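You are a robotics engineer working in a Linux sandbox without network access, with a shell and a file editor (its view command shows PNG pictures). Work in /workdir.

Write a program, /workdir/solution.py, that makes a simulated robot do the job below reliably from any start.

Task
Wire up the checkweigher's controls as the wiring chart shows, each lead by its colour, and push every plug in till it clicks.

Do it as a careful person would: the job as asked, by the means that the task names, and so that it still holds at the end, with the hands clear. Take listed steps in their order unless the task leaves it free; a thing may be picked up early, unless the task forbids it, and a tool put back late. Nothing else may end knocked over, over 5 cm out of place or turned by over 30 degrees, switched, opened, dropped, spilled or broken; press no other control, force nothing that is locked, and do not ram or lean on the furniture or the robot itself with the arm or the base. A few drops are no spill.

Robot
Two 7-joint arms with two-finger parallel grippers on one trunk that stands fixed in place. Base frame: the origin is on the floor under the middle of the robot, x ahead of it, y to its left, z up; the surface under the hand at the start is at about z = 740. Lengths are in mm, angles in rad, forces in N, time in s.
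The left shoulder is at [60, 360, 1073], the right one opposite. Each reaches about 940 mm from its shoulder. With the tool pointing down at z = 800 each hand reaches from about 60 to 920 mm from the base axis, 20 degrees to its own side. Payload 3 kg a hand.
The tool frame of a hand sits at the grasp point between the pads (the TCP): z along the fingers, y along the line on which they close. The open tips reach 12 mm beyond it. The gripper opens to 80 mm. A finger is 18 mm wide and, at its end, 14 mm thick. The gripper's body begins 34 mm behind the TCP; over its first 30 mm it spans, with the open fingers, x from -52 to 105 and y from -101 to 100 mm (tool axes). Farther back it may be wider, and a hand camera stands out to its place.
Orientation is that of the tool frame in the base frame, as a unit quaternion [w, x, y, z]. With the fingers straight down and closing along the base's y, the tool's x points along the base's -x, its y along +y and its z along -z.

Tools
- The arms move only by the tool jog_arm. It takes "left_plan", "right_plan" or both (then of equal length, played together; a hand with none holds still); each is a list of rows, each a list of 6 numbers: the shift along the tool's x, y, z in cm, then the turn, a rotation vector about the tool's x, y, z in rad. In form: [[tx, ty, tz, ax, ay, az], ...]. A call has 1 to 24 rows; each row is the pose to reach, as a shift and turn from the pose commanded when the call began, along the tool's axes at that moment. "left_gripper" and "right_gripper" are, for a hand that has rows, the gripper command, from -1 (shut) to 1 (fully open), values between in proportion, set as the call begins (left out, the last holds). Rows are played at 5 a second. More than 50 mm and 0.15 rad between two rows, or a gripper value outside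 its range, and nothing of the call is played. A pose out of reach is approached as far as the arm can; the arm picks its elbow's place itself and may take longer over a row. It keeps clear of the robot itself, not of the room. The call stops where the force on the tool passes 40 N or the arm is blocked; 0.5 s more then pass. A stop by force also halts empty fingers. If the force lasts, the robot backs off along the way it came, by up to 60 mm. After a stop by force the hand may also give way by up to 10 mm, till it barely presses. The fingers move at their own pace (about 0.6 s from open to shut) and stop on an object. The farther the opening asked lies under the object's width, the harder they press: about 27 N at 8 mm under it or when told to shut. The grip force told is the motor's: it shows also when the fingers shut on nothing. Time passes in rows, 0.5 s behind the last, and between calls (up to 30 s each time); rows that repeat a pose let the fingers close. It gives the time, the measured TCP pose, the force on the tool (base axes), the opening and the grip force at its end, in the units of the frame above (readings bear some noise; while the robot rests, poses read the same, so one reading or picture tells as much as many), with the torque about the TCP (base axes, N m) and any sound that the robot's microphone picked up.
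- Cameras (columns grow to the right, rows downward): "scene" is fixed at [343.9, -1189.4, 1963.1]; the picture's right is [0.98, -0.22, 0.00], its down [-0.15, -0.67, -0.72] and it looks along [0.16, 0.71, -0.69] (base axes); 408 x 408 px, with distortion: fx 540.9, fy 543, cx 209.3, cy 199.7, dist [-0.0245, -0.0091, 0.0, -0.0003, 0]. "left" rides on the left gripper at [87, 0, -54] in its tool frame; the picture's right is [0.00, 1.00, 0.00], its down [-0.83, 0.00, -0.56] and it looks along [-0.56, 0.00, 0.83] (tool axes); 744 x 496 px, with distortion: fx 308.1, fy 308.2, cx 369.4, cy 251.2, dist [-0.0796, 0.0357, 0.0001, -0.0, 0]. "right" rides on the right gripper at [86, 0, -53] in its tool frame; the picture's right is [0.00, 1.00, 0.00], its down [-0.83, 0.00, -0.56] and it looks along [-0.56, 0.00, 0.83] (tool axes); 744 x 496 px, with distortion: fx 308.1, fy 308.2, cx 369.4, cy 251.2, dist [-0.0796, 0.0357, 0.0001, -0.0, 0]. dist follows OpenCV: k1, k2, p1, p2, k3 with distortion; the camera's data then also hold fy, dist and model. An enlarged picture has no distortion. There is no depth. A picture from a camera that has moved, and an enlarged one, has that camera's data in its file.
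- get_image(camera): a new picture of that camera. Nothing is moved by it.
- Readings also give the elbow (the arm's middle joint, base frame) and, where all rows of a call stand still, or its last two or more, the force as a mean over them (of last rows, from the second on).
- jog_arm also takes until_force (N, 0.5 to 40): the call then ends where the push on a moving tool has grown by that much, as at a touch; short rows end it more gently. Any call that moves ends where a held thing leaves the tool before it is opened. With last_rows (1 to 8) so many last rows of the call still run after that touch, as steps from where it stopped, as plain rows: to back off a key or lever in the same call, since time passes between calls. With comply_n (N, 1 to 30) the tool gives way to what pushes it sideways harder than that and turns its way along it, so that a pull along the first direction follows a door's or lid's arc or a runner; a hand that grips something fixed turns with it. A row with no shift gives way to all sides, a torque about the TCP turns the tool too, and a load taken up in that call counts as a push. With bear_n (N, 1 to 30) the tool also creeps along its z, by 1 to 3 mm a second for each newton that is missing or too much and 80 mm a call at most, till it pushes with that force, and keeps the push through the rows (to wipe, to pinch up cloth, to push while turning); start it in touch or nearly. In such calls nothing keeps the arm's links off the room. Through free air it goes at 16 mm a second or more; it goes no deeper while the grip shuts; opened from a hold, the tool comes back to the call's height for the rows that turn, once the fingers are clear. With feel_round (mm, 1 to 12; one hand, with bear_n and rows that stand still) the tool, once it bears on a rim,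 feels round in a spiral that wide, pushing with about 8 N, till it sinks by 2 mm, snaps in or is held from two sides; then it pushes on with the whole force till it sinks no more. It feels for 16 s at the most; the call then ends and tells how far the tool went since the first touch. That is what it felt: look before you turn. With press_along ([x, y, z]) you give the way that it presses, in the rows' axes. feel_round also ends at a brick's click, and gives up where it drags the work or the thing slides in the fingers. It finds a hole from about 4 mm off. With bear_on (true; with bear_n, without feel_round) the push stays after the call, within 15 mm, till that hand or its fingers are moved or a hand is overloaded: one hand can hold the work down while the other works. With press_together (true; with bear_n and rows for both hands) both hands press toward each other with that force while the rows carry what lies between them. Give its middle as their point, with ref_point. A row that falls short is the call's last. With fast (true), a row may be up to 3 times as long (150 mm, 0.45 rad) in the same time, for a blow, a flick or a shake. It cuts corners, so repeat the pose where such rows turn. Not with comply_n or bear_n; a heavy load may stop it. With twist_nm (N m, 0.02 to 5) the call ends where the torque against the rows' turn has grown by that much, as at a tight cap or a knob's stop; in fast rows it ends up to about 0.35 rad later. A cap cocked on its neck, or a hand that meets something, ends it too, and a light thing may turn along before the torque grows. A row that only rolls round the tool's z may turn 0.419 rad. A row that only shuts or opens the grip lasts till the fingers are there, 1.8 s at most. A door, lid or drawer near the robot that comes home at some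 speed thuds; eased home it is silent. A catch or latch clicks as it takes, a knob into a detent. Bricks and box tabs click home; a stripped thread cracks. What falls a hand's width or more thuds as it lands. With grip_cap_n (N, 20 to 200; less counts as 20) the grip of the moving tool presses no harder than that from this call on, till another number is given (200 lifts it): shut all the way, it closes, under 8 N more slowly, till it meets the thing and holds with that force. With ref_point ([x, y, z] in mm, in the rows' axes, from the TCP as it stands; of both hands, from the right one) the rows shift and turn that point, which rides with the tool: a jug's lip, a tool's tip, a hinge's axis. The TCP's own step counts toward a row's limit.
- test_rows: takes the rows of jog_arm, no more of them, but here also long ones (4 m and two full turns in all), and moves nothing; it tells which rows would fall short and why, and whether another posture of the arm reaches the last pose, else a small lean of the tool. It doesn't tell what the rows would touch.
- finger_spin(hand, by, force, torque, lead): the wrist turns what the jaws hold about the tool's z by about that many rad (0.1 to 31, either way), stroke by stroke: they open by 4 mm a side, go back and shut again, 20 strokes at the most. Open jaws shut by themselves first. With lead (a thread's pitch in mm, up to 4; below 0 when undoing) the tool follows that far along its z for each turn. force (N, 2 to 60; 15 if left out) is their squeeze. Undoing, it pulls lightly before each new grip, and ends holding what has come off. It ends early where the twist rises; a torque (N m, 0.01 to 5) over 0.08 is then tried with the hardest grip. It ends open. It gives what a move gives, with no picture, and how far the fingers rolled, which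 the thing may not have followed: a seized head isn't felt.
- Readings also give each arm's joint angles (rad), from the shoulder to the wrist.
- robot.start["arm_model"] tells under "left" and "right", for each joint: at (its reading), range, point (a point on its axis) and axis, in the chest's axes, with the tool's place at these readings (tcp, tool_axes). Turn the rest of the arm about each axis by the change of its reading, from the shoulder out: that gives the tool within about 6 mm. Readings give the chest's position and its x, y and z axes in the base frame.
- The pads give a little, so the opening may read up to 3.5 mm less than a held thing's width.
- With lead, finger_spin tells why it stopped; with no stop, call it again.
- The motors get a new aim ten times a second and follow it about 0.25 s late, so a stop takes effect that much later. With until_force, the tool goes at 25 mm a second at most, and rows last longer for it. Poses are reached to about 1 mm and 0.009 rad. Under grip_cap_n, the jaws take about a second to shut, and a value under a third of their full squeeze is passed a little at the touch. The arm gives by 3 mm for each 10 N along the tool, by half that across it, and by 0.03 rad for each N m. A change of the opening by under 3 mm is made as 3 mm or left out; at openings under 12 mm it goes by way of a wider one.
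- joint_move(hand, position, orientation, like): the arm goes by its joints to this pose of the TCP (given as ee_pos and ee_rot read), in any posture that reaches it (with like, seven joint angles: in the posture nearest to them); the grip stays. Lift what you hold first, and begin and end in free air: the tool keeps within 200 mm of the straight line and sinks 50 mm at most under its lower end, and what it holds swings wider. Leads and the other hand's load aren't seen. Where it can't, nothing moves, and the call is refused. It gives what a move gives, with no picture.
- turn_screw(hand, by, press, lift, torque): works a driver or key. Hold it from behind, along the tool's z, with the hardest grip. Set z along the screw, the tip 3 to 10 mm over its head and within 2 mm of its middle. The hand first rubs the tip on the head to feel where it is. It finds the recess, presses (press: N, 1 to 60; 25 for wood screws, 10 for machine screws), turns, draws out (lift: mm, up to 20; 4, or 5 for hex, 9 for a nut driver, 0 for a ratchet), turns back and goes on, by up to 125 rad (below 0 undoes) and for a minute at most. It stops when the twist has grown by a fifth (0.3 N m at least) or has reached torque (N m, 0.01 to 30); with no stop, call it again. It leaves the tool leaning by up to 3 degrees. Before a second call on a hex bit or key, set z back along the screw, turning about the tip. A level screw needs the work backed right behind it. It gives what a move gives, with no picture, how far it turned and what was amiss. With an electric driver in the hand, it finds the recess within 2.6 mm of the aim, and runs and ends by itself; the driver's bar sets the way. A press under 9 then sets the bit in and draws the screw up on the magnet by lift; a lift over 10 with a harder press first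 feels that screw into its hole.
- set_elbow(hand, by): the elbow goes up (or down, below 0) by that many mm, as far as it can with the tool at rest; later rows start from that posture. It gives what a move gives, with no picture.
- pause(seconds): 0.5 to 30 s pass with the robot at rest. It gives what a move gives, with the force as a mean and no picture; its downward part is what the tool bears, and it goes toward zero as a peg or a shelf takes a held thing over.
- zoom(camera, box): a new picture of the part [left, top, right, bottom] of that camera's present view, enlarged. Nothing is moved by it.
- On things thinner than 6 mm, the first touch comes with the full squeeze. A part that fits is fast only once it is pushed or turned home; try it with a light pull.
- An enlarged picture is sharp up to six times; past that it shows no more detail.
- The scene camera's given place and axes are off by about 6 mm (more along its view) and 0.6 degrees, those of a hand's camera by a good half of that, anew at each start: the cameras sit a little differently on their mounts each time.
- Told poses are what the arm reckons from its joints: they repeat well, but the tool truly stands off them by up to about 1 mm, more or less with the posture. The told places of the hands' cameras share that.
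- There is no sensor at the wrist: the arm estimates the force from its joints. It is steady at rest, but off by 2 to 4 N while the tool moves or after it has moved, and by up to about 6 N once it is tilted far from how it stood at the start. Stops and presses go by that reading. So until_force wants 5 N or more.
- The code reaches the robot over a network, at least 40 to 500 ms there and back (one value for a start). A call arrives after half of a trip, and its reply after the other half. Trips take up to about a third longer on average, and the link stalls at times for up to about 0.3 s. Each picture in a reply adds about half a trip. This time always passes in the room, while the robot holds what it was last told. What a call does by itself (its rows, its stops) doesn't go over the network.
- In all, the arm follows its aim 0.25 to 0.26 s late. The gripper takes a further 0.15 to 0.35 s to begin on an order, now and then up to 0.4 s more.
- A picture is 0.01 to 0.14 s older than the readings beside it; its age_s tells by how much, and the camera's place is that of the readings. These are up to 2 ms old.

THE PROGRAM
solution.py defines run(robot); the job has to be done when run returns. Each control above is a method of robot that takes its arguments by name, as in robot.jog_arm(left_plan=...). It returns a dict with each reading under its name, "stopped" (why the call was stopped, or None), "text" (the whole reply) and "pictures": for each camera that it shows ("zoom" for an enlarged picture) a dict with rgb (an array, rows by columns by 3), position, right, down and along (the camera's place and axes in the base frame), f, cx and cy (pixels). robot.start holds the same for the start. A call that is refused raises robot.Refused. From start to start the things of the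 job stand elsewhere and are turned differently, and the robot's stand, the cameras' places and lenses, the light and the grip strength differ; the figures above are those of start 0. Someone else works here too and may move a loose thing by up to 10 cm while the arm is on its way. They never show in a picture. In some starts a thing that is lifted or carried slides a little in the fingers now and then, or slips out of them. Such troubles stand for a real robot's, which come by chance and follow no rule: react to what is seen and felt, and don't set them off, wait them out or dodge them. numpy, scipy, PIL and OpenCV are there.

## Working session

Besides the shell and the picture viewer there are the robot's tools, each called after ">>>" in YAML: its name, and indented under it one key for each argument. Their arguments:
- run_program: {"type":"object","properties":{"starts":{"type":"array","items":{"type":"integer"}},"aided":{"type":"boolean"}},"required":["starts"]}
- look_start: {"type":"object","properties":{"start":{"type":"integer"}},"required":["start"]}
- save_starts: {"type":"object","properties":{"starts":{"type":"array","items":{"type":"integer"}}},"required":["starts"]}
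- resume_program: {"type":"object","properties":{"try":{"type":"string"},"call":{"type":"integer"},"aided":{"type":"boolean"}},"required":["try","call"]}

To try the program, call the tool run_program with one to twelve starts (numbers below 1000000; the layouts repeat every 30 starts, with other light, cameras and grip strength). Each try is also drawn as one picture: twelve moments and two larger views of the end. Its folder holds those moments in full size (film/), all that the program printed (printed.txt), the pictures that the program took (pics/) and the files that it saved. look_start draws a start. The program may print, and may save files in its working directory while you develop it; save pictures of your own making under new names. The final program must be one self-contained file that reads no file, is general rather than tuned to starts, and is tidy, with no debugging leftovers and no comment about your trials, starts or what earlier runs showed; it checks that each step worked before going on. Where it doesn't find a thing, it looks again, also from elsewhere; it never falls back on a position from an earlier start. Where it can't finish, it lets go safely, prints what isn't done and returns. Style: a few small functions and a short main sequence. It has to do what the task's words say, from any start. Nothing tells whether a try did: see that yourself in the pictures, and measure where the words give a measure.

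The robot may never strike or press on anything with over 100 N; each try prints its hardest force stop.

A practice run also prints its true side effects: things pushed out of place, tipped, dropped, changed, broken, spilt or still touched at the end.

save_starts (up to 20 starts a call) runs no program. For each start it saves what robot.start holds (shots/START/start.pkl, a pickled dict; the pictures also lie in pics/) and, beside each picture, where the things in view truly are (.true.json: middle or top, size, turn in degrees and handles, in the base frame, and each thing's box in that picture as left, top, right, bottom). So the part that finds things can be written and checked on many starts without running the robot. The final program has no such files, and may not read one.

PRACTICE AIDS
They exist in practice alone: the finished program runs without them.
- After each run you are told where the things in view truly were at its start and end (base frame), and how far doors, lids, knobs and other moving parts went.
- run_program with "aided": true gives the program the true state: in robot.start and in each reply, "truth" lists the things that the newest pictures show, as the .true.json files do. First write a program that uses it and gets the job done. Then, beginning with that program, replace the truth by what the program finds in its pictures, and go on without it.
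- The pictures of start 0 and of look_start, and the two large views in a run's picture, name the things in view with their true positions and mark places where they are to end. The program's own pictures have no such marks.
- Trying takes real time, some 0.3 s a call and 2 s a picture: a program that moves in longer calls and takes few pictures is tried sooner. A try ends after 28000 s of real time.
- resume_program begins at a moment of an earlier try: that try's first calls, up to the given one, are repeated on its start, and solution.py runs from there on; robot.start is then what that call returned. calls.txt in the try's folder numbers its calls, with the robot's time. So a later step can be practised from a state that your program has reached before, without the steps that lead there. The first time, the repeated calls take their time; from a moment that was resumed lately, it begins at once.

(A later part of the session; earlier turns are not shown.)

View /workdir/v/a.png

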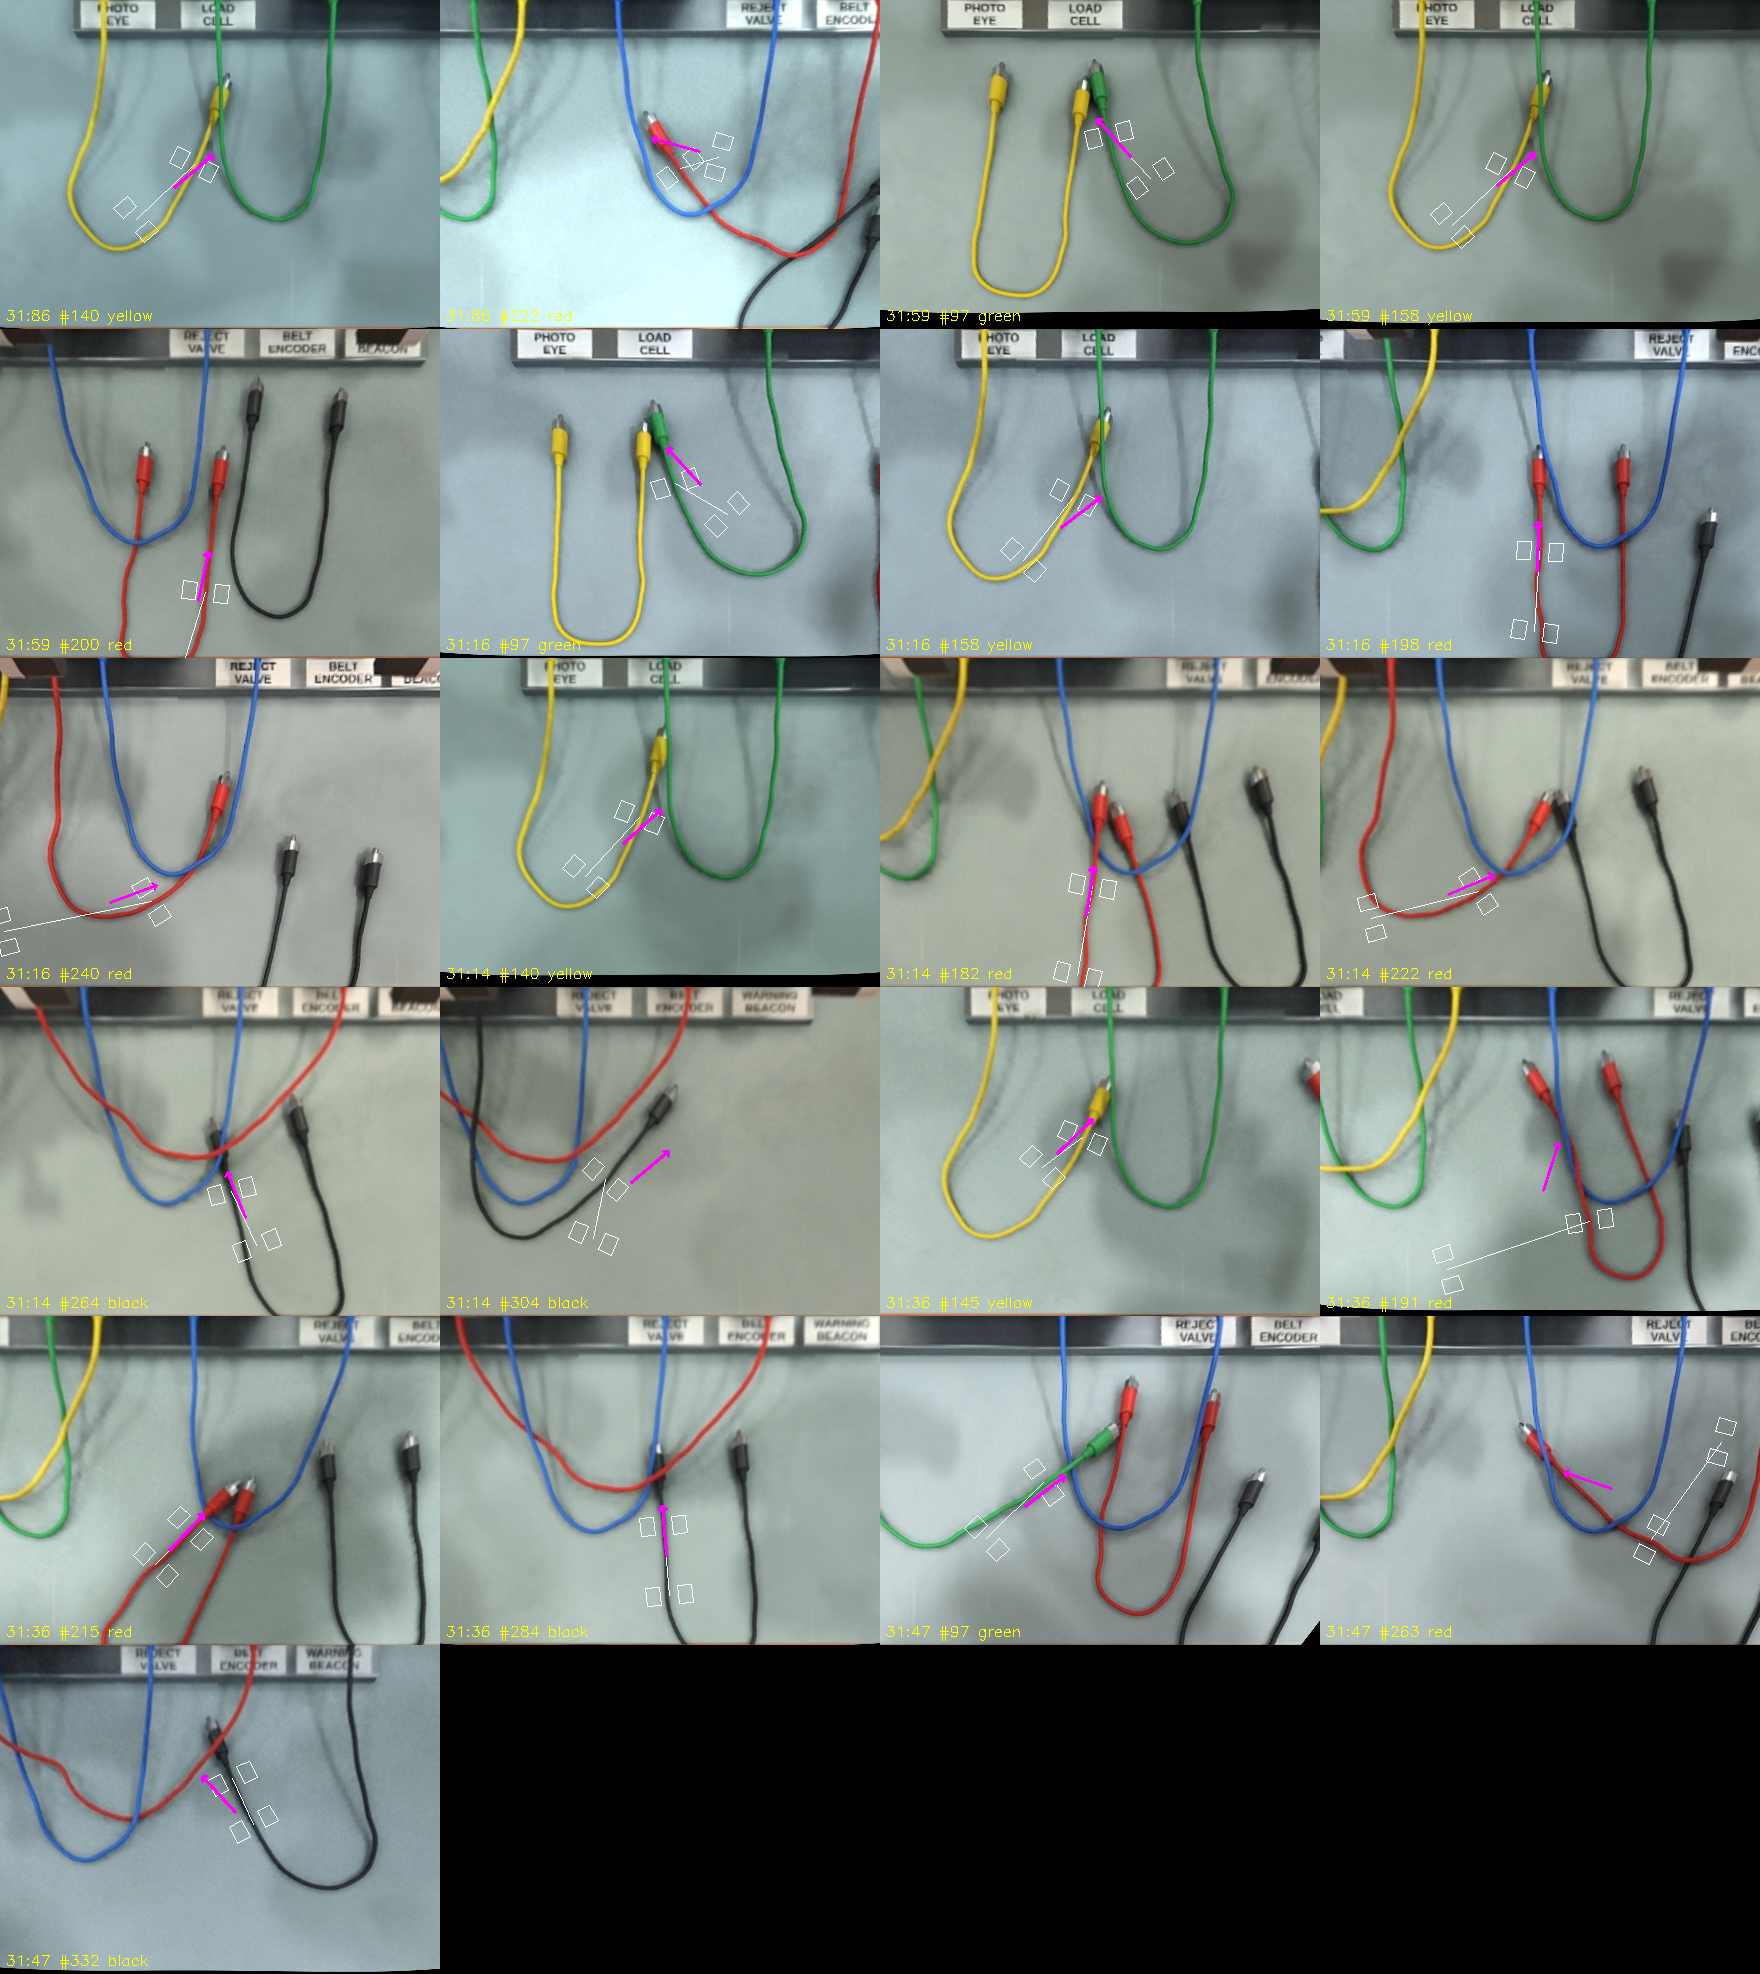

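>>> run_program:
  starts: [28,58,86,26,51,29,47,36,14,4,16,25]
  aided: true

```text
start 28: the program ran to its end; ended at 739 s after 465 calls; force stops 0; side effects: none; picture: runs/032_start28/film.png
truly, at the start (base frame, mm): green lead middle [524.0, 150.0, 744.0]; green plug middle [644.0, 186.0, 747.0], turned -94.0 degrees; green plug middle [652.0, 108.0, 747.0], turned -92.0 degrees; yellow lead middle [496.0, 221.0, 744.0]; yellow plug middle [583.0, 320.0, 747.0], turned -60.0 degrees; yellow plug middle [625.0, 246.0, 747.0], turned -61.0 degrees; red lead middle [467.0, -107.0, 743.0]; red plug middle [549.0, -6.0, 748.0], turned -55.0 degrees; red plug middle [596.0, -75.0, 747.0], turned -62.0 degrees; blue lead middle [546.0, -1.0, 743.0]; blue plug middle [671.0, 39.0, 747.0], turned -91.0 degrees; blue plug middle [670.0, -45.0, 747.0], turned -91.0 degrees; black lead middle [543.0, -129.0, 744.0]; black plug middle [675.0, -134.0, 747.0], turned -109.0 degrees; black plug middle [643.0, -212.0, 747.0], turned -111.0 degrees
truly, at the end (base frame, mm): green lead middle [623.0, 165.0, 758.0]; green plug middle [745.0, 215.0, 780.0], turned -90.0 degrees; green plug middle [745.0, 114.0, 780.0], turned -90.0 degrees; yellow lead middle [635.0, 191.0, 763.0]; yellow plug middle [745.0, 315.0, 780.0], turned -90.0 degrees; yellow plug middle [745.0, 72.0, 780.0], turned -90.0 degrees; red lead middle [642.0, -99.0, 764.0]; red plug middle [745.0, -240.0, 780.0], turned -90.0 degrees; blue lead middle [624.0, -82.0, 757.0]; blue plug middle [745.0, -12.0, 780.0], turned -90.0 degrees; black lead middle [652.0, -203.0, 796.0]; black plug middle [744.0, -325.0, 780.0], turned -90.0 degrees

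start 58: the program ran to its end; ended at 712 s after 401 calls; force stops 0; side effects: none; picture: runs/032_start58/film.png
truly, at the start (base frame, mm): green lead middle [524.0, 150.0, 744.0]; green plug middle [644.0, 186.0, 747.0], turned -94.0 degrees; green plug middle [652.0, 108.0, 747.0], turned -92.0 degrees; yellow lead middle [496.0, 221.0, 744.0]; yellow plug middle [583.0, 320.0, 747.0], turned -60.0 degrees; yellow plug middle [625.0, 246.0, 747.0], turned -61.0 degrees; red lead middle [467.0, -107.0, 743.0]; red plug middle [549.0, -6.0, 748.0], turned -55.0 degrees; red plug middle [596.0, -75.0, 747.0], turned -62.0 degrees; blue lead middle [546.0, -1.0, 743.0]; blue plug middle [671.0, 39.0, 747.0], turned -91.0 degrees; blue plug middle [670.0, -45.0, 747.0], turned -91.0 degrees; black lead middle [543.0, -129.0, 744.0]; black plug middle [675.0, -134.0, 747.0], turned -109.0 degrees; black plug middle [643.0, -211.0, 747.0], turned -111.0 degrees
truly, at the end (base frame, mm): green lead middle [623.0, 166.0, 758.0]; green plug middle [745.0, 215.0, 780.0], turned -90.0 degrees; green plug middle [745.0, 114.0, 780.0], turned -90.0 degrees; yellow lead middle [635.0, 191.0, 763.0]; yellow plug middle [745.0, 315.0, 780.0], turned -90.0 degrees; yellow plug middle [745.0, 72.0, 780.0], turned -90.0 degrees; red lead middle [640.0, -104.0, 764.0]; red plug middle [745.0, 30.0, 780.0], turned -90.0 degrees; red plug middle [745.0, -240.0, 780.0], turned -90.0 degrees; blue lead middle [625.0, -82.0, 758.0]; blue plug middle [745.0, -12.0, 780.0], turned -90.0 degrees; blue plug middle [745.0, -150.0, 780.0], turned -90.0 degrees; black lead middle [641.0, -189.0, 761.0]; black plug middle [745.0, -54.0, 780.0], turned -90.0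 degrees; black plug middle [745.0, -325.0, 780.0], turned -90.0 degrees

start 86: the program ran to its end; ended at 801 s after 483 calls; force stops 1, the hardest at 40 N; side effects: none; picture: runs/032_start86/film.png
truly, at the start (base frame, mm): green lead middle [431.0, 112.0, 743.0]; green plug middle [544.0, 178.0, 747.0], turned -79.0 degrees; green plug middle [561.0, 96.0, 747.0], turned -79.0 degrees; yellow lead middle [408.0, 270.0, 743.0]; yellow plug middle [529.0, 320.0, 747.0], turned -86.0 degrees; yellow plug middle [534.0, 236.0, 747.0], turned -86.0 degrees; red lead middle [406.0, -136.0, 744.0]; red plug middle [520.0, -71.0, 747.0], turned -78.0 degrees; red plug middle [536.0, -154.0, 747.0], turned -80.0 degrees; blue lead middle [460.0, 2.0, 743.0]; blue plug middle [582.0, 50.0, 747.0], turned -87.0 degrees; blue plug middle [586.0, -34.0, 747.0], turned -87.0 degrees; black lead middle [395.0, -231.0, 744.0]; black plug middle [518.0, -222.0, 747.0], turned -105.0 degrees; black plug middle [511.0, -303.0, 747.0], turned -105.0 degrees; wiring chart middle [869.0, 27.0, 873.0], turned -88.0 degrees
truly, at the end (base frame, mm): green lead middle [523.0, 163.0, 759.0]; green plug middle [645.0, 215.0, 780.0], turned -90.0 degrees; green plug middle [645.0, 114.0, 780.0], turned -90.0 degrees; yellow lead middle [535.0, 194.0, 764.0]; yellow plug middle [645.0, 315.0, 780.0], turned -90.0 degrees; yellow plug middle [645.0, 72.0, 780.0], turned -90.0 degrees; red lead middle [541.0, -105.0, 762.0]; red plug middle [645.0, 30.0, 780.0], turned -90.0 degrees; red plug middle [645.0, -240.0, 780.0], turned -91.0 degrees; blue lead middle [525.0, -73.0, 757.0]; blue plug middle [645.0, -12.0, 780.0], turned -90.0 degrees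; blue plug middle [645.0, -150.0, 780.0], turned -90.0 degrees; black lead middle [541.0, -190.0, 761.0]; black plug middle [645.0, -54.0, 780.0], turned -90.0 degrees; black plug middle [645.0, -325.0, 780.0], turned -90.0 degrees

start 26: the program ran to its end; ended at 469 s after 286 calls; force stops 0; side effects: none; picture: runs/032_start26/film.png
truly, at the start (base frame, mm): green lead middle [431.0, 112.0, 743.0]; green plug middle [544.0, 178.0, 747.0], turned -79.0 degrees; green plug middle [561.0, 96.0, 747.0], turned -79.0 degrees; yellow lead middle [408.0, 270.0, 743.0]; yellow plug middle [529.0, 320.0, 747.0], turned -86.0 degrees; yellow plug middle [534.0, 236.0, 747.0], turned -86.0 degrees; red lead middle [406.0, -136.0, 744.0]; red plug middle [520.0, -71.0, 747.0], turned -78.0 degrees; red plug middle [536.0, -154.0, 747.0], turned -80.0 degrees; blue lead middle [460.0, 2.0, 743.0]; blue plug middle [582.0, 50.0, 747.0], turned -87.0 degrees; blue plug middle [586.0, -34.0, 747.0], turned -87.0 degrees; black lead middle [395.0, -231.0, 744.0]; black plug middle [518.0, -222.0, 747.0], turned -105.0 degrees; black plug middle [511.0, -303.0, 747.0], turned -105.0 degrees; wiring chart middle [869.0, 27.0, 873.0], turned -88.0 degrees
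truly, at the end (base frame, mm): green lead middle [523.0, 163.0, 759.0]; green plug middle [645.0, 215.0, 780.0], turned -90.0 degrees; green plug middle [645.0, 114.0, 780.0], turned -90.0 degrees; yellow lead middle [535.0, 194.0, 764.0]; yellow plug middle [645.0, 315.0, 780.0], turned -90.0 degrees; yellow plug middle [645.0, 72.0, 780.0], turned -90.0 degrees; red lead middle [541.0, -108.0, 762.0]; red plug middle [645.0, 30.0, 780.0], turned -90.0 degrees; blue lead middle [526.0, -68.0, 757.0]; blue plug middle [645.0, -12.0, 780.0], turned -90.0 degrees; black lead middle [542.0, -186.0, 761.0]; black plug middle [645.0, -325.0, 780.0], turned -90.0 degrees

start 51: the program ran to its end; ended at 580 s after 323 calls; force stops 0; side effects: none; picture: runs/032_start51/film.png
truly, at the start (base frame, mm): green lead middle [379.0, 149.0, 743.0]; green plug middle [510.0, 153.0, 747.0], turned -107.0 degrees; green plug middle [486.0, 73.0, 747.0], turned -107.0 degrees; yellow lead middle [376.0, 307.0, 743.0]; yellow plug middle [498.0, 355.0, 747.0], turned -87.0 degrees; yellow plug middle [502.0, 272.0, 747.0], turned -87.0 degrees; red lead middle [418.0, -113.0, 743.0]; red plug middle [504.0, -23.0, 747.0], turned -55.0 degrees; red plug middle [553.0, -91.0, 747.0], turned -55.0 degrees; blue lead middle [454.0, 38.0, 744.0]; blue plug middle [569.0, 93.0, 747.0], turned -81.0 degrees; blue plug middle [581.0, 10.0, 747.0], turned -81.0 degrees; black lead middle [381.0, -213.0, 743.0]; black plug middle [492.0, -142.0, 747.0], turned -76.0 degrees; black plug middle [512.0, -223.0, 747.0], turned -76.0 degrees; wiring chart middle [871.0, 2.0, 873.0], turned -89.0 degrees
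truly, at the end (base frame, mm): green lead middle [523.0, 216.0, 758.0]; green plug middle [645.0, 265.0, 780.0], turned -90.0 degrees; green plug middle [645.0, 164.0, 780.0], turned -90.0 degrees; yellow lead middle [534.0, 244.0, 763.0]; yellow plug middle [645.0, 365.0, 780.0], turned -90.0 degrees; yellow plug middle [645.0, 122.0, 779.0], turned -90.0 degrees; red lead middle [542.0, -56.0, 760.0]; red plug middle [645.0, 80.0, 780.0], turned -89.0 degrees; red plug middle [645.0, -190.0, 780.0], turned -90.0 degrees; blue lead middle [526.0, -28.0, 757.0]; blue plug middle [645.0, 38.0, 780.0], turned -90.0 degrees; blue plug middle [645.0, -100.0, 780.0], turned -90.0 degrees; black lead middle [541.0, -139.0, 762.0]; black plug middle [645.0, -4.0, 780.0], turned -90.0 degrees; black plug middle [645.0, -275.0, 780.0], turned -90.0 degrees

start 29: the program ran to its end; ended at 523 s after 340 calls; force stops 0; side effects: none; picture: runs/032_start29/film.png
truly, at the start (base frame, mm): green lead middle [447.0, 153.0, 743.0]; green plug middle [577.0, 171.0, 747.0], turned -101.0 degrees; green plug middle [561.0, 88.0, 747.0], turned -101.0 degrees; yellow lead middle [493.0, 280.0, 743.0]; yellow plug middle [622.0, 302.0, 747.0], turned -99.0 degrees; yellow plug middle [609.0, 219.0, 747.0], turned -99.0 degrees; red lead middle [446.0, -108.0, 743.0]; red plug middle [571.0, -88.0, 747.0], turned -97.0 degrees; red plug middle [567.0, -163.0, 747.0], turned -99.0 degrees; blue lead middle [490.0, 1.0, 743.0]; blue plug middle [613.0, 48.0, 747.0], turned -89.0 degrees; blue plug middle [616.0, -36.0, 747.0], turned -87.0 degrees; black lead middle [506.0, -224.0, 743.0]; black plug middle [635.0, -197.0, 747.0], turned -97.0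 degrees; black plug middle [624.0, -281.0, 747.0], turned -97.0 degrees
truly, at the end (base frame, mm): green lead middle [573.0, 162.0, 758.0]; green plug middle [695.0, 215.0, 780.0], turned -90.0 degrees; green plug middle [695.0, 114.0, 780.0], turned -90.0 degrees; yellow lead middle [585.0, 194.0, 763.0]; yellow plug middle [695.0, 315.0, 780.0], turned -90.0 degrees; yellow plug middle [695.0, 72.0, 780.0], turned -90.0 degrees; red lead middle [591.0, -102.0, 763.0]; red plug middle [695.0, 30.0, 780.0], turned -89.0 degrees; red plug middle [695.0, -239.0, 780.0], turned -91.0 degrees; blue lead middle [575.0, -72.0, 757.0]; blue plug middle [695.0, -12.0, 779.0], turned -90.0 degrees; blue plug middle [695.0, -150.0, 780.0], turned -90.0 degrees; black lead middle [591.0, -191.0, 761.0]; black plug middle [695.0, -54.0, 780.0], turned -90.0 degrees; black plug middle [695.0, -325.0, 780.0], turned -90.0 degrees

start 47: the program ran to its end; ended at 566 s after 308 calls; force stops 0; side effects: none; picture: runs/032_start47/film.png
truly, at the start (base frame, mm): green lead middle [484.0, 146.0, 744.0]; green plug middle [614.0, 164.0, 747.0], turned -100.0 degrees; green plug middle [599.0, 83.0, 747.0], turned -101.0 degrees; yellow lead middle [539.0, 307.0, 743.0]; yellow plug middle [656.0, 367.0, 747.0], turned -81.0 degrees; yellow plug middle [668.0, 284.0, 747.0], turned -81.0 degrees; red lead middle [546.0, -49.0, 743.0]; red plug middle [676.0, -29.0, 747.0], turned -100.0 degrees; red plug middle [662.0, -111.0, 747.0], turned -100.0 degrees; blue lead middle [560.0, 83.0, 743.0]; blue plug middle [685.0, 124.0, 747.0], turned -90.0 degrees; blue plug middle [684.0, 40.0, 747.0], turned -90.0 degrees; black lead middle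 [454.0, -141.0, 742.0]; black plug middle [585.0, -154.0, 747.0], turned -114.0 degrees; black plug middle [551.0, -230.0, 747.0], turned -114.0 degrees
truly, at the end (base frame, mm): green lead middle [623.0, 214.0, 758.0]; green plug middle [744.0, 265.0, 779.0], turned -90.0 degrees; green plug middle [745.0, 164.0, 780.0], turned -89.0 degrees; yellow lead middle [635.0, 244.0, 763.0]; yellow plug middle [745.0, 365.0, 780.0], turned -90.0 degrees; yellow plug middle [745.0, 122.0, 780.0], turned -89.0 degrees; red lead middle [641.0, -55.0, 760.0]; red plug middle [745.0, 80.0, 780.0], turned -90.0 degrees; red plug middle [745.0, -190.0, 780.0], turned -90.0 degrees; blue lead middle [624.0, -28.0, 757.0]; blue plug middle [745.0, 38.0, 780.0], turned -90.0 degrees; blue plug middle [745.0, -99.0, 780.0], turned -90.0 degrees; black lead middle [641.0, -139.0, 761.0]; black plug middle [745.0, -4.0, 780.0], turned -90.0 degrees; black plug middle [745.0, -275.0, 780.0], turned -90.0 degrees

start 36: the program ran to its end; ended at 2174 s after 1307 calls; force stops 0; side effects: none; picture: runs/032_start36/film.png
truly, at the start (base frame, mm): green lead middle [453.0, 185.0, 743.0]; green plug middle [575.0, 233.0, 747.0], turned -87.0 degrees; green plug middle [579.0, 149.0, 747.0], turned -87.0 degrees; yellow lead middle [426.0, 409.0, 743.0]; yellow plug middle [556.0, 391.0, 747.0], turned -117.0 degrees; yellow plug middle [518.0, 316.0, 747.0], turned -117.0 degrees; red lead middle [444.0, 4.0, 744.0]; red plug middle [564.0, 64.0, 747.0], turned -79.0 degrees; red plug middle [571.0, -18.0, 747.0], turned -83.0 degrees; blue lead middle [418.0, 38.0, 743.0]; blue plug middle [530.0, 106.0, 747.0], turned -78.0 degrees; blue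 plug middle [548.0, 25.0, 747.0], turned -79.0 degrees; black lead middle [393.0, -146.0, 743.0]; black plug middle [512.0, -92.0, 747.0], turned -84.0 degrees; black plug middle [521.0, -175.0, 747.0], turned -84.0 degrees; wiring chart middle [884.0, 81.0, 873.0], turned -89.0 degrees
truly, at the end (base frame, mm): green lead middle [523.0, 212.0, 758.0]; green plug middle [645.0, 265.0, 780.0], turned -90.0 degrees; green plug middle [645.0, 164.0, 780.0], turned -90.0 degrees; yellow lead middle [535.0, 245.0, 763.0]; yellow plug middle [645.0, 365.0, 780.0], turned -90.0 degrees; yellow plug middle [645.0, 122.0, 780.0], turned -90.0 degrees; red lead middle [545.0, -49.0, 759.0]; red plug middle [645.0, 80.0, 780.0], turned -89.0 degrees; red plug middle [645.0, -190.0, 779.0], turned -90.0 degrees; blue lead middle [524.0, -29.0, 756.0]; blue plug middle [644.0, 38.0, 779.0], turned -90.0 degrees; blue plug middle [644.0, -100.0, 779.0], turned -90.0 degrees; black lead middle [546.0, 7.0, 763.0]; black plug middle [645.0, -4.0, 780.0], turned -90.0 degrees; black plug middle [583.0, -129.0, 747.0], turned -99.0 degrees
Not done: the blue lead is not plugged into port 4.
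Not done: the red lead is not plugged into port 3.
Not done: the black lead is not plugged into warning beacon.

start 14: the program ran to its end; ended at 706 s after 347 calls; force stops 0; side effects: none; picture: runs/032_start14/film.png
truly, at the start (base frame, mm): green lead middle [482.0, 12.0, 743.0]; green plug middle [599.0, 72.0, 747.0], turned -81.0 degrees; green plug middle [612.0, -11.0, 747.0], turned -81.0 degrees; yellow lead middle [473.0, 177.0, 743.0]; yellow plug middle [596.0, 221.0, 747.0], turned -89.0 degrees; yellow plug middle [598.0, 137.0, 747.0], turned -89.0 degrees; red lead middle [415.0, -124.0, 744.0]; red plug middle [539.0, -84.0, 747.0], turned -88.0 degrees; red plug middle [539.0, -166.0, 747.0], turned -90.0 degrees; blue lead middle [507.0, -84.0, 743.0]; blue plug middle [635.0, -54.0, 747.0], turned -96.0 degrees; blue plug middle [626.0, -138.0, 747.0], turned -96.0 degrees; black lead middle [448.0, -302.0, 743.0]; black plug middle [555.0, -227.0, 747.0], turned -74.0 degrees; black plug middle [579.0, -308.0, 747.0], turned -74.0 degrees
truly, at the end (base frame, mm): green lead middle [573.0, 62.0, 759.0]; green plug middle [695.0, 115.0, 780.0], turned -90.0 degrees; green plug middle [695.0, 14.0, 780.0], turned -90.0 degrees; yellow lead middle [585.0, 94.0, 764.0]; yellow plug middle [695.0, 215.0, 780.0], turned -90.0 degrees; yellow plug middle [695.0, -28.0, 780.0], turned -90.0 degrees; red lead middle [591.0, -204.0, 761.0]; red plug middle [695.0, -70.0, 780.0], turned -90.0 degrees; red plug middle [695.0, -340.0, 780.0], turned -90.0 degrees; blue lead middle [575.0, -186.0, 758.0]; blue plug middle [695.0, -112.0, 780.0], turned -90.0 degrees; blue plug middle [695.0, -250.0, 780.0],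 turned -90.0 degrees; black lead middle [591.0, -289.0, 764.0]; black plug middle [695.0, -154.0, 780.0], turned -90.0 degrees; black plug middle [695.0, -425.0, 780.0], turned -90.0 degrees

start 4: the program ran to its end; ended at 492 s after 304 calls; force stops 0; side effects: none; picture: runs/032_start4/film.png
truly, at the start (base frame, mm): green lead middle [415.0, 108.0, 743.0]; green plug middle [540.0, 150.0, 747.0], turned -90.0 degrees; green plug middle [540.0, 66.0, 747.0], turned -90.0 degrees; yellow lead middle [438.0, 239.0, 743.0]; yellow plug middle [555.0, 298.0, 747.0], turned -82.0 degrees; yellow plug middle [567.0, 215.0, 747.0], turned -82.0 degrees; red lead middle [396.0, -124.0, 744.0]; red plug middle [507.0, -54.0, 747.0], turned -75.0 degrees; red plug middle [528.0, -135.0, 747.0], turned -75.0 degrees; blue lead middle [451.0, -46.0, 743.0]; blue plug middle [574.0, 10.0, 747.0], turned -84.0 degrees; blue plug middle [574.0, -75.0, 747.0], turned -81.0 degrees; black lead middle [430.0, -380.0, 743.0]; black plug middle [535.0, -301.0, 747.0], turned -72.0 degrees; black plug middle [561.0, -380.0, 747.0], turned -72.0 degrees; wiring chart middle [884.0, 57.0, 873.0], turned -92.0 degrees
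truly, at the end (base frame, mm): green lead middle [523.0, 111.0, 758.0]; green plug middle [645.0, 165.0, 780.0], turned -90.0 degrees; green plug middle [645.0, 64.0, 780.0], turned -90.0 degrees; yellow lead middle [535.0, 144.0, 763.0]; yellow plug middle [645.0, 265.0, 780.0], turned -90.0 degrees; yellow plug middle [645.0, 22.0, 780.0], turned -90.0 degrees; red lead middle [541.0, -152.0, 761.0]; red plug middle [645.0, -20.0, 780.0], turned -89.0 degrees; red plug middle [645.0, -290.0, 780.0], turned -91.0 degrees; blue lead middle [535.0, -134.0, 757.0]; blue plug middle [645.0, -62.0, 780.0], turned -90.0 degrees; blue plug middle [645.0, -200.0, 780.0], turned -90.0 degrees; black lead middle [541.0, -240.0, 761.0]; black plug middle [645.0, -104.0, 780.0], turned -90.0 degrees; black plug middle [645.0, -375.0, 780.0], turned -90.0 degrees

start 16: the program ran to its end; ended at 579 s after 340 calls; force stops 0; side effects: none; picture: runs/032_start16/film.png
truly, at the start (base frame, mm): green lead middle [505.0, 265.0, 743.0]; green plug middle [634.0, 288.0, 747.0], turned -99.0 degrees; green plug middle [622.0, 205.0, 747.0], turned -99.0 degrees; yellow lead middle [523.0, 373.0, 743.0]; yellow plug middle [649.0, 410.0, 747.0], turned -92.0 degrees; yellow plug middle [646.0, 326.0, 747.0], turned -92.0 degrees; red lead middle [495.0, 40.0, 743.0]; red plug middle [619.0, 82.0, 747.0], turned -90.0 degrees; red plug middle [620.0, -2.0, 747.0], turned -90.0 degrees; blue lead middle [548.0, 80.0, 744.0]; blue plug middle [670.0, 130.0, 747.0], turned -87.0 degrees; blue plug middle [674.0, 46.0, 747.0], turned -87.0 degrees; black lead middle [429.0, -109.0, 740.0]; black plug middle [558.0, -87.0, 747.0], turned -99.0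 degrees; black plug middle [545.0, -169.0, 747.0], turned -99.0 degrees
truly, at the end (base frame, mm): green lead middle [623.0, 261.0, 759.0]; green plug middle [745.0, 315.0, 780.0], turned -90.0 degrees; green plug middle [745.0, 214.0, 780.0], turned -90.0 degrees; yellow lead middle [634.0, 294.0, 763.0]; yellow plug middle [745.0, 415.0, 779.0], turned -90.0 degrees; yellow plug middle [745.0, 172.0, 780.0], turned -90.0 degrees; red lead middle [641.0, -5.0, 760.0]; red plug middle [745.0, 130.0, 780.0], turned -90.0 degrees; red plug middle [745.0, -140.0, 780.0], turned -90.0 degrees; blue lead middle [625.0, 14.0, 758.0]; blue plug middle [745.0, 88.0, 780.0], turned -90.0 degrees; blue plug middle [745.0, -50.0, 779.0], turned -90.0 degrees; black lead middle [640.0, -89.0, 763.0]; black plug middle [745.0, 46.0, 780.0], turned -90.0 degrees; black plug middle [744.0, -225.0, 779.0], turned -90.0 degrees

start 25: the program ran to its end; ended at 963 s after 549 calls; force stops 0; side effects: none; picture: runs/032_start25/film.png
truly, at the start (base frame, mm): green lead middle [546.0, 191.0, 743.0]; green plug middle [678.0, 187.0, 747.0], turned -110.0 degrees; green plug middle [648.0, 109.0, 747.0], turned -110.0 degrees; yellow lead middle [526.0, 303.0, 743.0]; yellow plug middle [657.0, 317.0, 747.0], turned -103.0 degrees; yellow plug middle [638.0, 235.0, 747.0], turned -103.0 degrees; red lead middle [551.0, 5.0, 743.0]; red plug middle [698.0, 8.0, 747.0], turned -103.0 degrees; red plug middle [641.0, -67.0, 747.0], turned -99.0 degrees; blue lead middle [543.0, 23.0, 744.0]; blue plug middle [668.0, 59.0, 747.0], turned -91.0 degrees; blue plug middle [666.0, -25.0, 747.0], turned -97.0 degrees; black lead middle [443.0,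 -130.0, 741.0]; black plug middle [574.0, -135.0, 747.0], turned -110.0 degrees; black plug middle [545.0, -213.0, 747.0], turned -110.0 degrees
truly, at the end (base frame, mm): green lead middle [623.0, 162.0, 758.0]; green plug middle [745.0, 215.0, 779.0], turned -90.0 degrees; green plug middle [745.0, 114.0, 780.0], turned -90.0 degrees; yellow lead middle [635.0, 194.0, 762.0]; yellow plug middle [745.0, 315.0, 779.0], turned -90.0 degrees; yellow plug middle [745.0, 72.0, 779.0], turned -90.0 degrees; red lead middle [643.0, -96.0, 762.0]; red plug middle [745.0, 30.0, 780.0], turned -90.0 degrees; red plug middle [745.0, -240.0, 779.0], turned -90.0 degrees; blue lead middle [625.0, -78.0, 758.0]; blue plug middle [745.0, -12.0, 780.0], turned -90.0 degrees; blue plug middle [745.0, -150.0, 780.0], turned -90.0 degrees; black lead middle [641.0, -189.0, 762.0]; black plug middle [745.0, -54.0, 780.0], turned -90.0 degrees; black plug middle [745.0, -325.0, 780.0], turned -90.0 degrees
```

```bash
cd /workdir; python3 dev/sm.py 32 36 | cut -c1-200 | head -120
```

```text
===== 032_start36 #1305 Not done: the blue lead is not plugged into port 4.
Not done: the red lead is not plugged into port 3.
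Not done: the black lead is not plugged into warning beacon.

#133    ! []  OUT OF REACH  <yellow photo eye left>
#135    ! []  OUT OF REACH  <yellow photo eye left>
#136    ! []  OUT OF REACH  <yellow photo eye left>
#143   close [-117.2 193.2] -27.41 0.52 room 0.24  <yellow port 2 left>
#145   tow True 260.00 [-149.7 212.0] [-183.4 248.9] PLAN 11.12 40.00 50 -20 [-156.2 219.1] -45.79 28.84 17.60 17.60 
#151   towed [-0.4 0.0 2.8] 2.90 [0.2 0.8 0.2]  <yellow port 2 left>
#161   close [-153.6 211.8] -49.50 0.57 room 21.97  <yellow port 2 left>
#178    ! []  OUT OF REACH  <yellow port 2 left>
#189   close [-97.8 -27.1] 31.76 0.54 room 3.99  <red port 3 left>
#217   close [-89.1 -52.0] 58.53 0.43 room 4.12  <red port 3 left>
#219   tow True 260.00 [-157.9 -131.5] [-210.6 -34.9] PLAN 103.59 110.00 110 -90 [-130.3 -52.1] 36.31 13.20 10.88 8.91 
#222    ! [] stopped in row 5 (left hand): the force on the tool changed by as much as was asked; the commanded pose now lies on the row's line, as far along as the tool   <red port 3 left>
#222   grasp [3.9 -1.8 6.8] 17.80 [-0.1 3.4 4.7]  <red port 3 left>
#236   close [-86.7 -52.3] 55.67 0.48 room 2.75  <red port 3 left>
#238   tow True 260.00 [-159.4 -129.0] [-253.9 -72.7] PLAN 87.83 110.00 110 -60 [-164.3 -60.3] 44.86 28.65 10.39 3.82 
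#244    ! [] stopped in row 6 (left hand): the force on the tool changed by as much as was asked; the commanded pose now lies on the row's line, as far along as the tool   <red port 3 left>
#244   towed [78.2 -44.4 1.8] 3.60 [2.6 0.6 0.2]  <red port 3 left>
#258   close [-76.8 -67.1] 28.61 0.55 room 1.78  <red port 3 left>
#260   tow True 260.00 [-173.3 -112.7] [-254.8 -74.6] PLAN 54.82 110.00 90 -50 [-162.9 -55.7] 44.39 22.16 12.25 9.32 
#266    ! [] stopped in row 5 (left hand): the force on the tool changed by as much as was asked; the commanded pose now lies on the row's line, as far along as the tool   <red port 3 left>
#266   towed [73.3 -30.0 3.3] 3.60 [2.5 2.0 0.1]  <red port 3 left>
#280   close [-63.0 -62.2] 22.82 0.53 room 0.00  <red port 3 left>
#282   tow True 260.00 None None  
#292   close [-63.0 -61.9] 22.52 0.54 room 0.00  <red port 3 left>
#294   tow True 260.00 None None  
#304   close [-63.0 -62.4] 22.44 0.50 room 0.15  <red port 3 left>
#306    ! [] stopped in row 7 (left hand): the force on the tool changed by as much as was asked; the commanded pose now lies on the row's line, as far along as the tool   <red port 3 left>
#306   grasp [-1.3 -0.9 11.3] 23.20 [-0.7 -0.5 0.4]  <red port 3 left>
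#318   close [-60.3 -59.4] 21.33 0.52 room 0.00  <red port 3 left>
#320    ! [] stopped in row 7 (left hand): the force on the tool changed by as much as was asked; the commanded pose now lies on the row's line, as far along as the tool   <red port 3 left>
#321   grasp [-0.5 -0.3 13.1] 0.00 [-4.1 1.6 6.6]  <red port 3 left>
#333   close [-59.7 -49.6] 21.92 0.43 room 1.11  <red port 3 left>
#335   tow True 260.00 [-158.8 -88.3] [-268.6 -95.1] PLAN 31.03 110.00 110 -20 [-176.8 -50.3] 48.06 25.33 15.72 12.26 
#341    ! [] stopped in row 4 (left hand): the force on the tool changed by as much as was asked; the commanded pose now lies on the row's line, as far along as the tool   <red port 3 left>
#341   towed [102.9 7.6 3.7] 3.60 [1.7 3.0 0.9]  <red port 3 left>
#354   close [-152.7 -171.8] 5.64 0.54 room 13.31  <black port 5 right>
#402  check port 4 [-4.6 -1.6 0.0] 3.57 0.41 blue 
#406    ! pushed again port 4 4.60 True 2.80 [-23.2 7.9 6.0] 13.30  <black warning beacon right>
#411  check port 3 [1.1 -1.5 0.0] -1.06 0.07 black 
#413  check port 3 [5.1 -1.3 0.0] -2.29 0.11 black 
#431   close [-58.5 -49.4] 27.01 0.41 room 3.29  <red port 3 left>
#433   tow True 255.00 [-146.5 -87.4] [-211.6 -25.2] PLAN 77.75 100.00 90 -60 [-132.5 -24.0] 36.77 27.70 10.02 5.49 
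#439    ! [] stopped in row 5 (left hand): the force on the tool changed by as much as was asked; the commanded pose now lies on the row's line, as far along as the tool   <red port 3 left>
#439   towed [56.6 -48.8 3.2] 3.60 [2.9 1.1 -1.4]  <red port 3 left>
#453   close [-60.1 -53.6] 19.26 0.40 room 5.16  <red port 3 left>
#455   tow True 250.00 [-187.6 -98.7] [-213.6 -83.7] PLAN 219.99 140.00 30 -70 [-78.9 -54.5] 23.24 2.46 11.19 11.19 
#461    ! [] stopped in row 4 (left hand): the force on the tool changed by as much as was asked; the commanded pose now lies on the row's line, as far along as the tool   <red port 3 left>
#461   towed [20.2 -8.4 4.1] 3.60 [5.1 2.6 1.7]  <red port 3 left>
#475   close [-60.1 -52.5] 13.70 0.48 room 1.94  <red port 3 left>
#477   tow True 240.00 [-196.5 -98.7] [-177.9 -155.7] PLAN 275.01 150.00 60 70 [-88.1 -53.8] 25.77 0.00 12.75 3.04 
#483    ! [] stopped in row 11 (left hand): the force on the tool changed by as much as was asked; the commanded pose now lies on the row's line, as far along as the tool  <red port 3 left>
#483   towed [-3.3 17.2 2.4] 3.60 [3.0 4.5 2.8]  <red port 3 left>
#497   close [-57.3 -64.3] 36.13 0.50 room 0.00  <red port 3 left>
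#499   tow True 260.00 [-224.3 -175.6] [-230.6 -285.4] PLAN 183.16 210.00 110 0 [-133.8 -111.6] 39.72 0.00 13.25 13.25 
#519   close [-109.7 -63.3] 66.29 0.50 room 2.15  <red port 3 left>
#521   tow True 260.00 [-206.2 -197.6] [-230.5 -180.1] PLAN 161.86 170.00 30 -60 [-113.0 -75.3] 61.21 4.72 16.59 16.59 
#527   towed [-2.3 -2.4 1.2] 3.10 [1.2 0.7 -2.4]  <red port 3 left>
#541   close [-104.5 -107.4] 24.31 0.44 room 4.53  <red port 3 left>
#545   grasp [-0.7 0.3 2.0] 13.20 [-2.4 0.9 1.5]  <red port 3 left>
#550   held [0.5 0.1 -2.2] 0.82 0.52 13.20 red  <red port 3 left>
#551    ! ['heard: pop']    <red port 3 left>
#560  check warning beacon [5.5 0.4 0.0] 7.63 0.23 black 
#562  check warning beacon [6.4 -1.6 0.0] -2.47 0.25 black 
#565    ! pushed again warning beacon 0 False -2.06 [0.8 0.9 0.1] 0.00  <red port 3 left>
#574    ! pushed again belt encoder -0.57 True -1.95 [-15.9 -0.9 2.5] 13.60  <red port 3 left>
#581  check port 5 [-1.6 2.5 0.0] -4.30 0.26 black 
#583  check port 5 [-2.1 2.4 0.0] -4.43 0.26 black 
#587    ! pushed again port 5 0 True 0.09 [-12.6 -2.4 1.7] 13.20  <red port 3 left>
#594  check port 4 [-2.9 -1.6 0.0] 3.94 0.41 blue 
#598    ! pushed again port 4 2.85 False -2.55 [-23.7 2.9 6.1] 13.30  <red port 3 left>
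#603  check port 3 [-0.8 -0.9 0.0] 2.12 0.46 red 
#607    ! pushed again port 3 0.77 False -3.42 [-15.9 0.7 2.8] 13.40  <red port 3 left>
#642   tow False 260.00 [-205.8 -137.7] [-210.0 -197.6] PLAN 49.63 190.00 60 -10 [-98.7 -60.7] 29.39 16.96 16.15 16.15 
#648    ! [] stopped in row 6 (right hand): the force on the tool changed by as much as was asked; the commanded pose now lies on the row's line, as far along as the tool  <red port 3 left>
#648   towed [3.6 42.8 2.8] 3.10 [2.2 -0.7 -0.2]  <red port 3 left>
#674   tow False 260.00 [-205.5 -135.2] [-228.0 -190.9] PLAN 31.67 180.00 60 0 [-97.3 -75.4] 29.21 27.66 18.67 18.67 
#680    ! [] stopped in row 4 (right hand): the force on the tool changed by as much as was asked; the commanded pose now lies on the row's line, as far along as the tool  <red port 3 left>
#680   towed [21.1 47.6 3.9] 3.60 [1.8 0.6 -0.5]  <red port 3 left>
#706   tow False 260.00 [-87.2 -67.2] [-122.2 -102.9] PLAN 35.44 40.00 50 30 [-92.5 -77.3] 40.71 31.89 22.94 22.94 
#710   grasp [-0.2 -0.3 -0.4] 0.00 [-0.8 0.6 0.8]  <red port 3 left>
#736   tow False 260.00 [-203.0 -146.7] [-210.8 -206.2] PLAN 37.75 190.00 60 -10 [-97.0 -70.0] 29.16 24.69 16.61 16.61 
#742    ! [] stopped in row 6 (right hand): the force on the tool changed by as much as was asked; the commanded pose now lies on the row's line, as far along as the tool  <red port 3 left>
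#742   towed [8.5 41.4 4.5] 3.40 [1.9 0.8 1.6]  <red port 3 left>
#768   tow False 260.00 [-206.5 -135.6] [-223.9 -193.0] PLAN 31.39 180.00 60 0 [-97.2 -75.0] 29.14 27.90 18.97 18.97 
#774    ! [] stopped in row 4 (right hand): the force on the tool changed by as much as was asked; the commanded pose now lies on the row's line, as far along as the tool  <red port 3 left>
#774   towed [16.4 49.7 2.5] 3.20 [5.3 0.4 -0.4]  <red port 3 left>
#800   tow False 260.00 [-87.0 -68.4] [-134.0 -105.7] PLAN 33.05 40.00 60 20 [-102.5 -82.3] 36.59 27.11 30.93 20.01 
#804   grasp [-0.4 -0.3 0.2] 0.00 [-0.1 0.5 -0.3]  <red port 3 left>
#830   tow False 260.00 [-87.5 -67.9] [-134.1 -105.6] PLAN 33.87 40.00 60 20 [-102.7 -81.8] 37.16 26.65 30.07 19.79 
#834   grasp [-0.8 -0.6 0.1] 0.00 [0.8 -0.9 -0.9]  <red port 3 left>
#860   tow False 260.00 [-87.5 -66.8] [-134.2 -104.6] PLAN 35.63 40.00 60 20 [-102.7 -80.8] 37.16 26.03 26.97 19.07 
#864   grasp [-0.1 0.4 0.5] 0.00 [0.6 0.0 0.1]  <red port 3 left>
#883  seen red [-97.7 -200.0] -48.26 0.26 0.27 
#887   tow False 260.00 [-99.2 -32.0] [-153.7 -57.1] PLAN 143.07 60.00 60 -10 [-105.2 -26.4] 32.40 13.39 13.07 5.10 
#891   grasp [-0.3 -0.1 0.2] 0.00 [1.1 -1.2 1.6]  <red port 3 left>
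#910  seen red [-96.3 -194.7] -46.12 0.26 0.27 
#914   tow False 260.00 [-99.5 -32.2] [-154.0 -57.3] PLAN 113.88 60.00 60 -10 [-105.7 -26.8] 32.34 14.10 12.60 8.15 
#918   grasp [0.1 0.3 -0.2] 0.00 [-0.1 -0.8 1.1]  <red port 3 left>
#925  seen red [-28.2 15.4] 16.78 0.29 0.21 
#938  seen red [-96.6 -194.5] -45.83 0.26 0.28 
#942   tow False 260.00 [-99.9 -32.5] [-153.6 -59.3] PLAN 102.52 60.00 60 -10 [-105.8 -27.8] 33.44 14.70 12.57 9.48 
#946   grasp [-0.0 -0.1 0.0] 0.00 [2.2 -0.3 -0.1]  <red port 3 left>
#953  seen red [-24.8 13.9] 21.31 0.30 0.20 
#966  seen red [-93.7 -198.1] -43.93 0.26 0.28 
#970   tow False 260.00 [-100.4 -32.3] [-154.9 -57.4] PLAN 107.82 60.00 60 -10 [-106.4 -27.0] 32.16 13.34 12.91 8.76 
#974   grasp [-0.0 -0.4 -0.5] 0.00 [2.0 -0.1 0.3]  <red port 3 left>
#981  seen red [-28.4 12.8] 20.61 0.30 0.20 
#994  seen red [-101.8 -201.2] -40.32 0.27 0.27 
#998   tow False 260.00 [-101.1 -32.3] [-155.6 -57.5] PLAN 105.53 60.00 60 -10 [-107.1 -26.8] 32.40 12.99 13.12 8.89 
#1002   grasp [0.1 0.2 0.0] 0.00 [0.3 -0.3 1.0]  <red port 3 left>
#1009  seen red [-24.6 13.9] 7.61 0.31 0.20 
#1022  seen red [-102.0 -200.9] -40.00 0.25 0.28 
#1026   tow False 260.00 [-101.2 -33.2] [-155.4 -58.8] PLAN 96.10 60.00 60 -10 [-107.3 -27.8] 32.94 15.97 12.93 9.67 
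#1030   grasp [-0.7 -0.2 0.4] 0.00 [-0.4 0.9 0.4]  <red port 3 left>
#1037  seen red [-20.5 17.3] 13.65 0.31 0.21 
#1050  seen red [-97.1 -194.2] -45.62 0.26 0.28 
```

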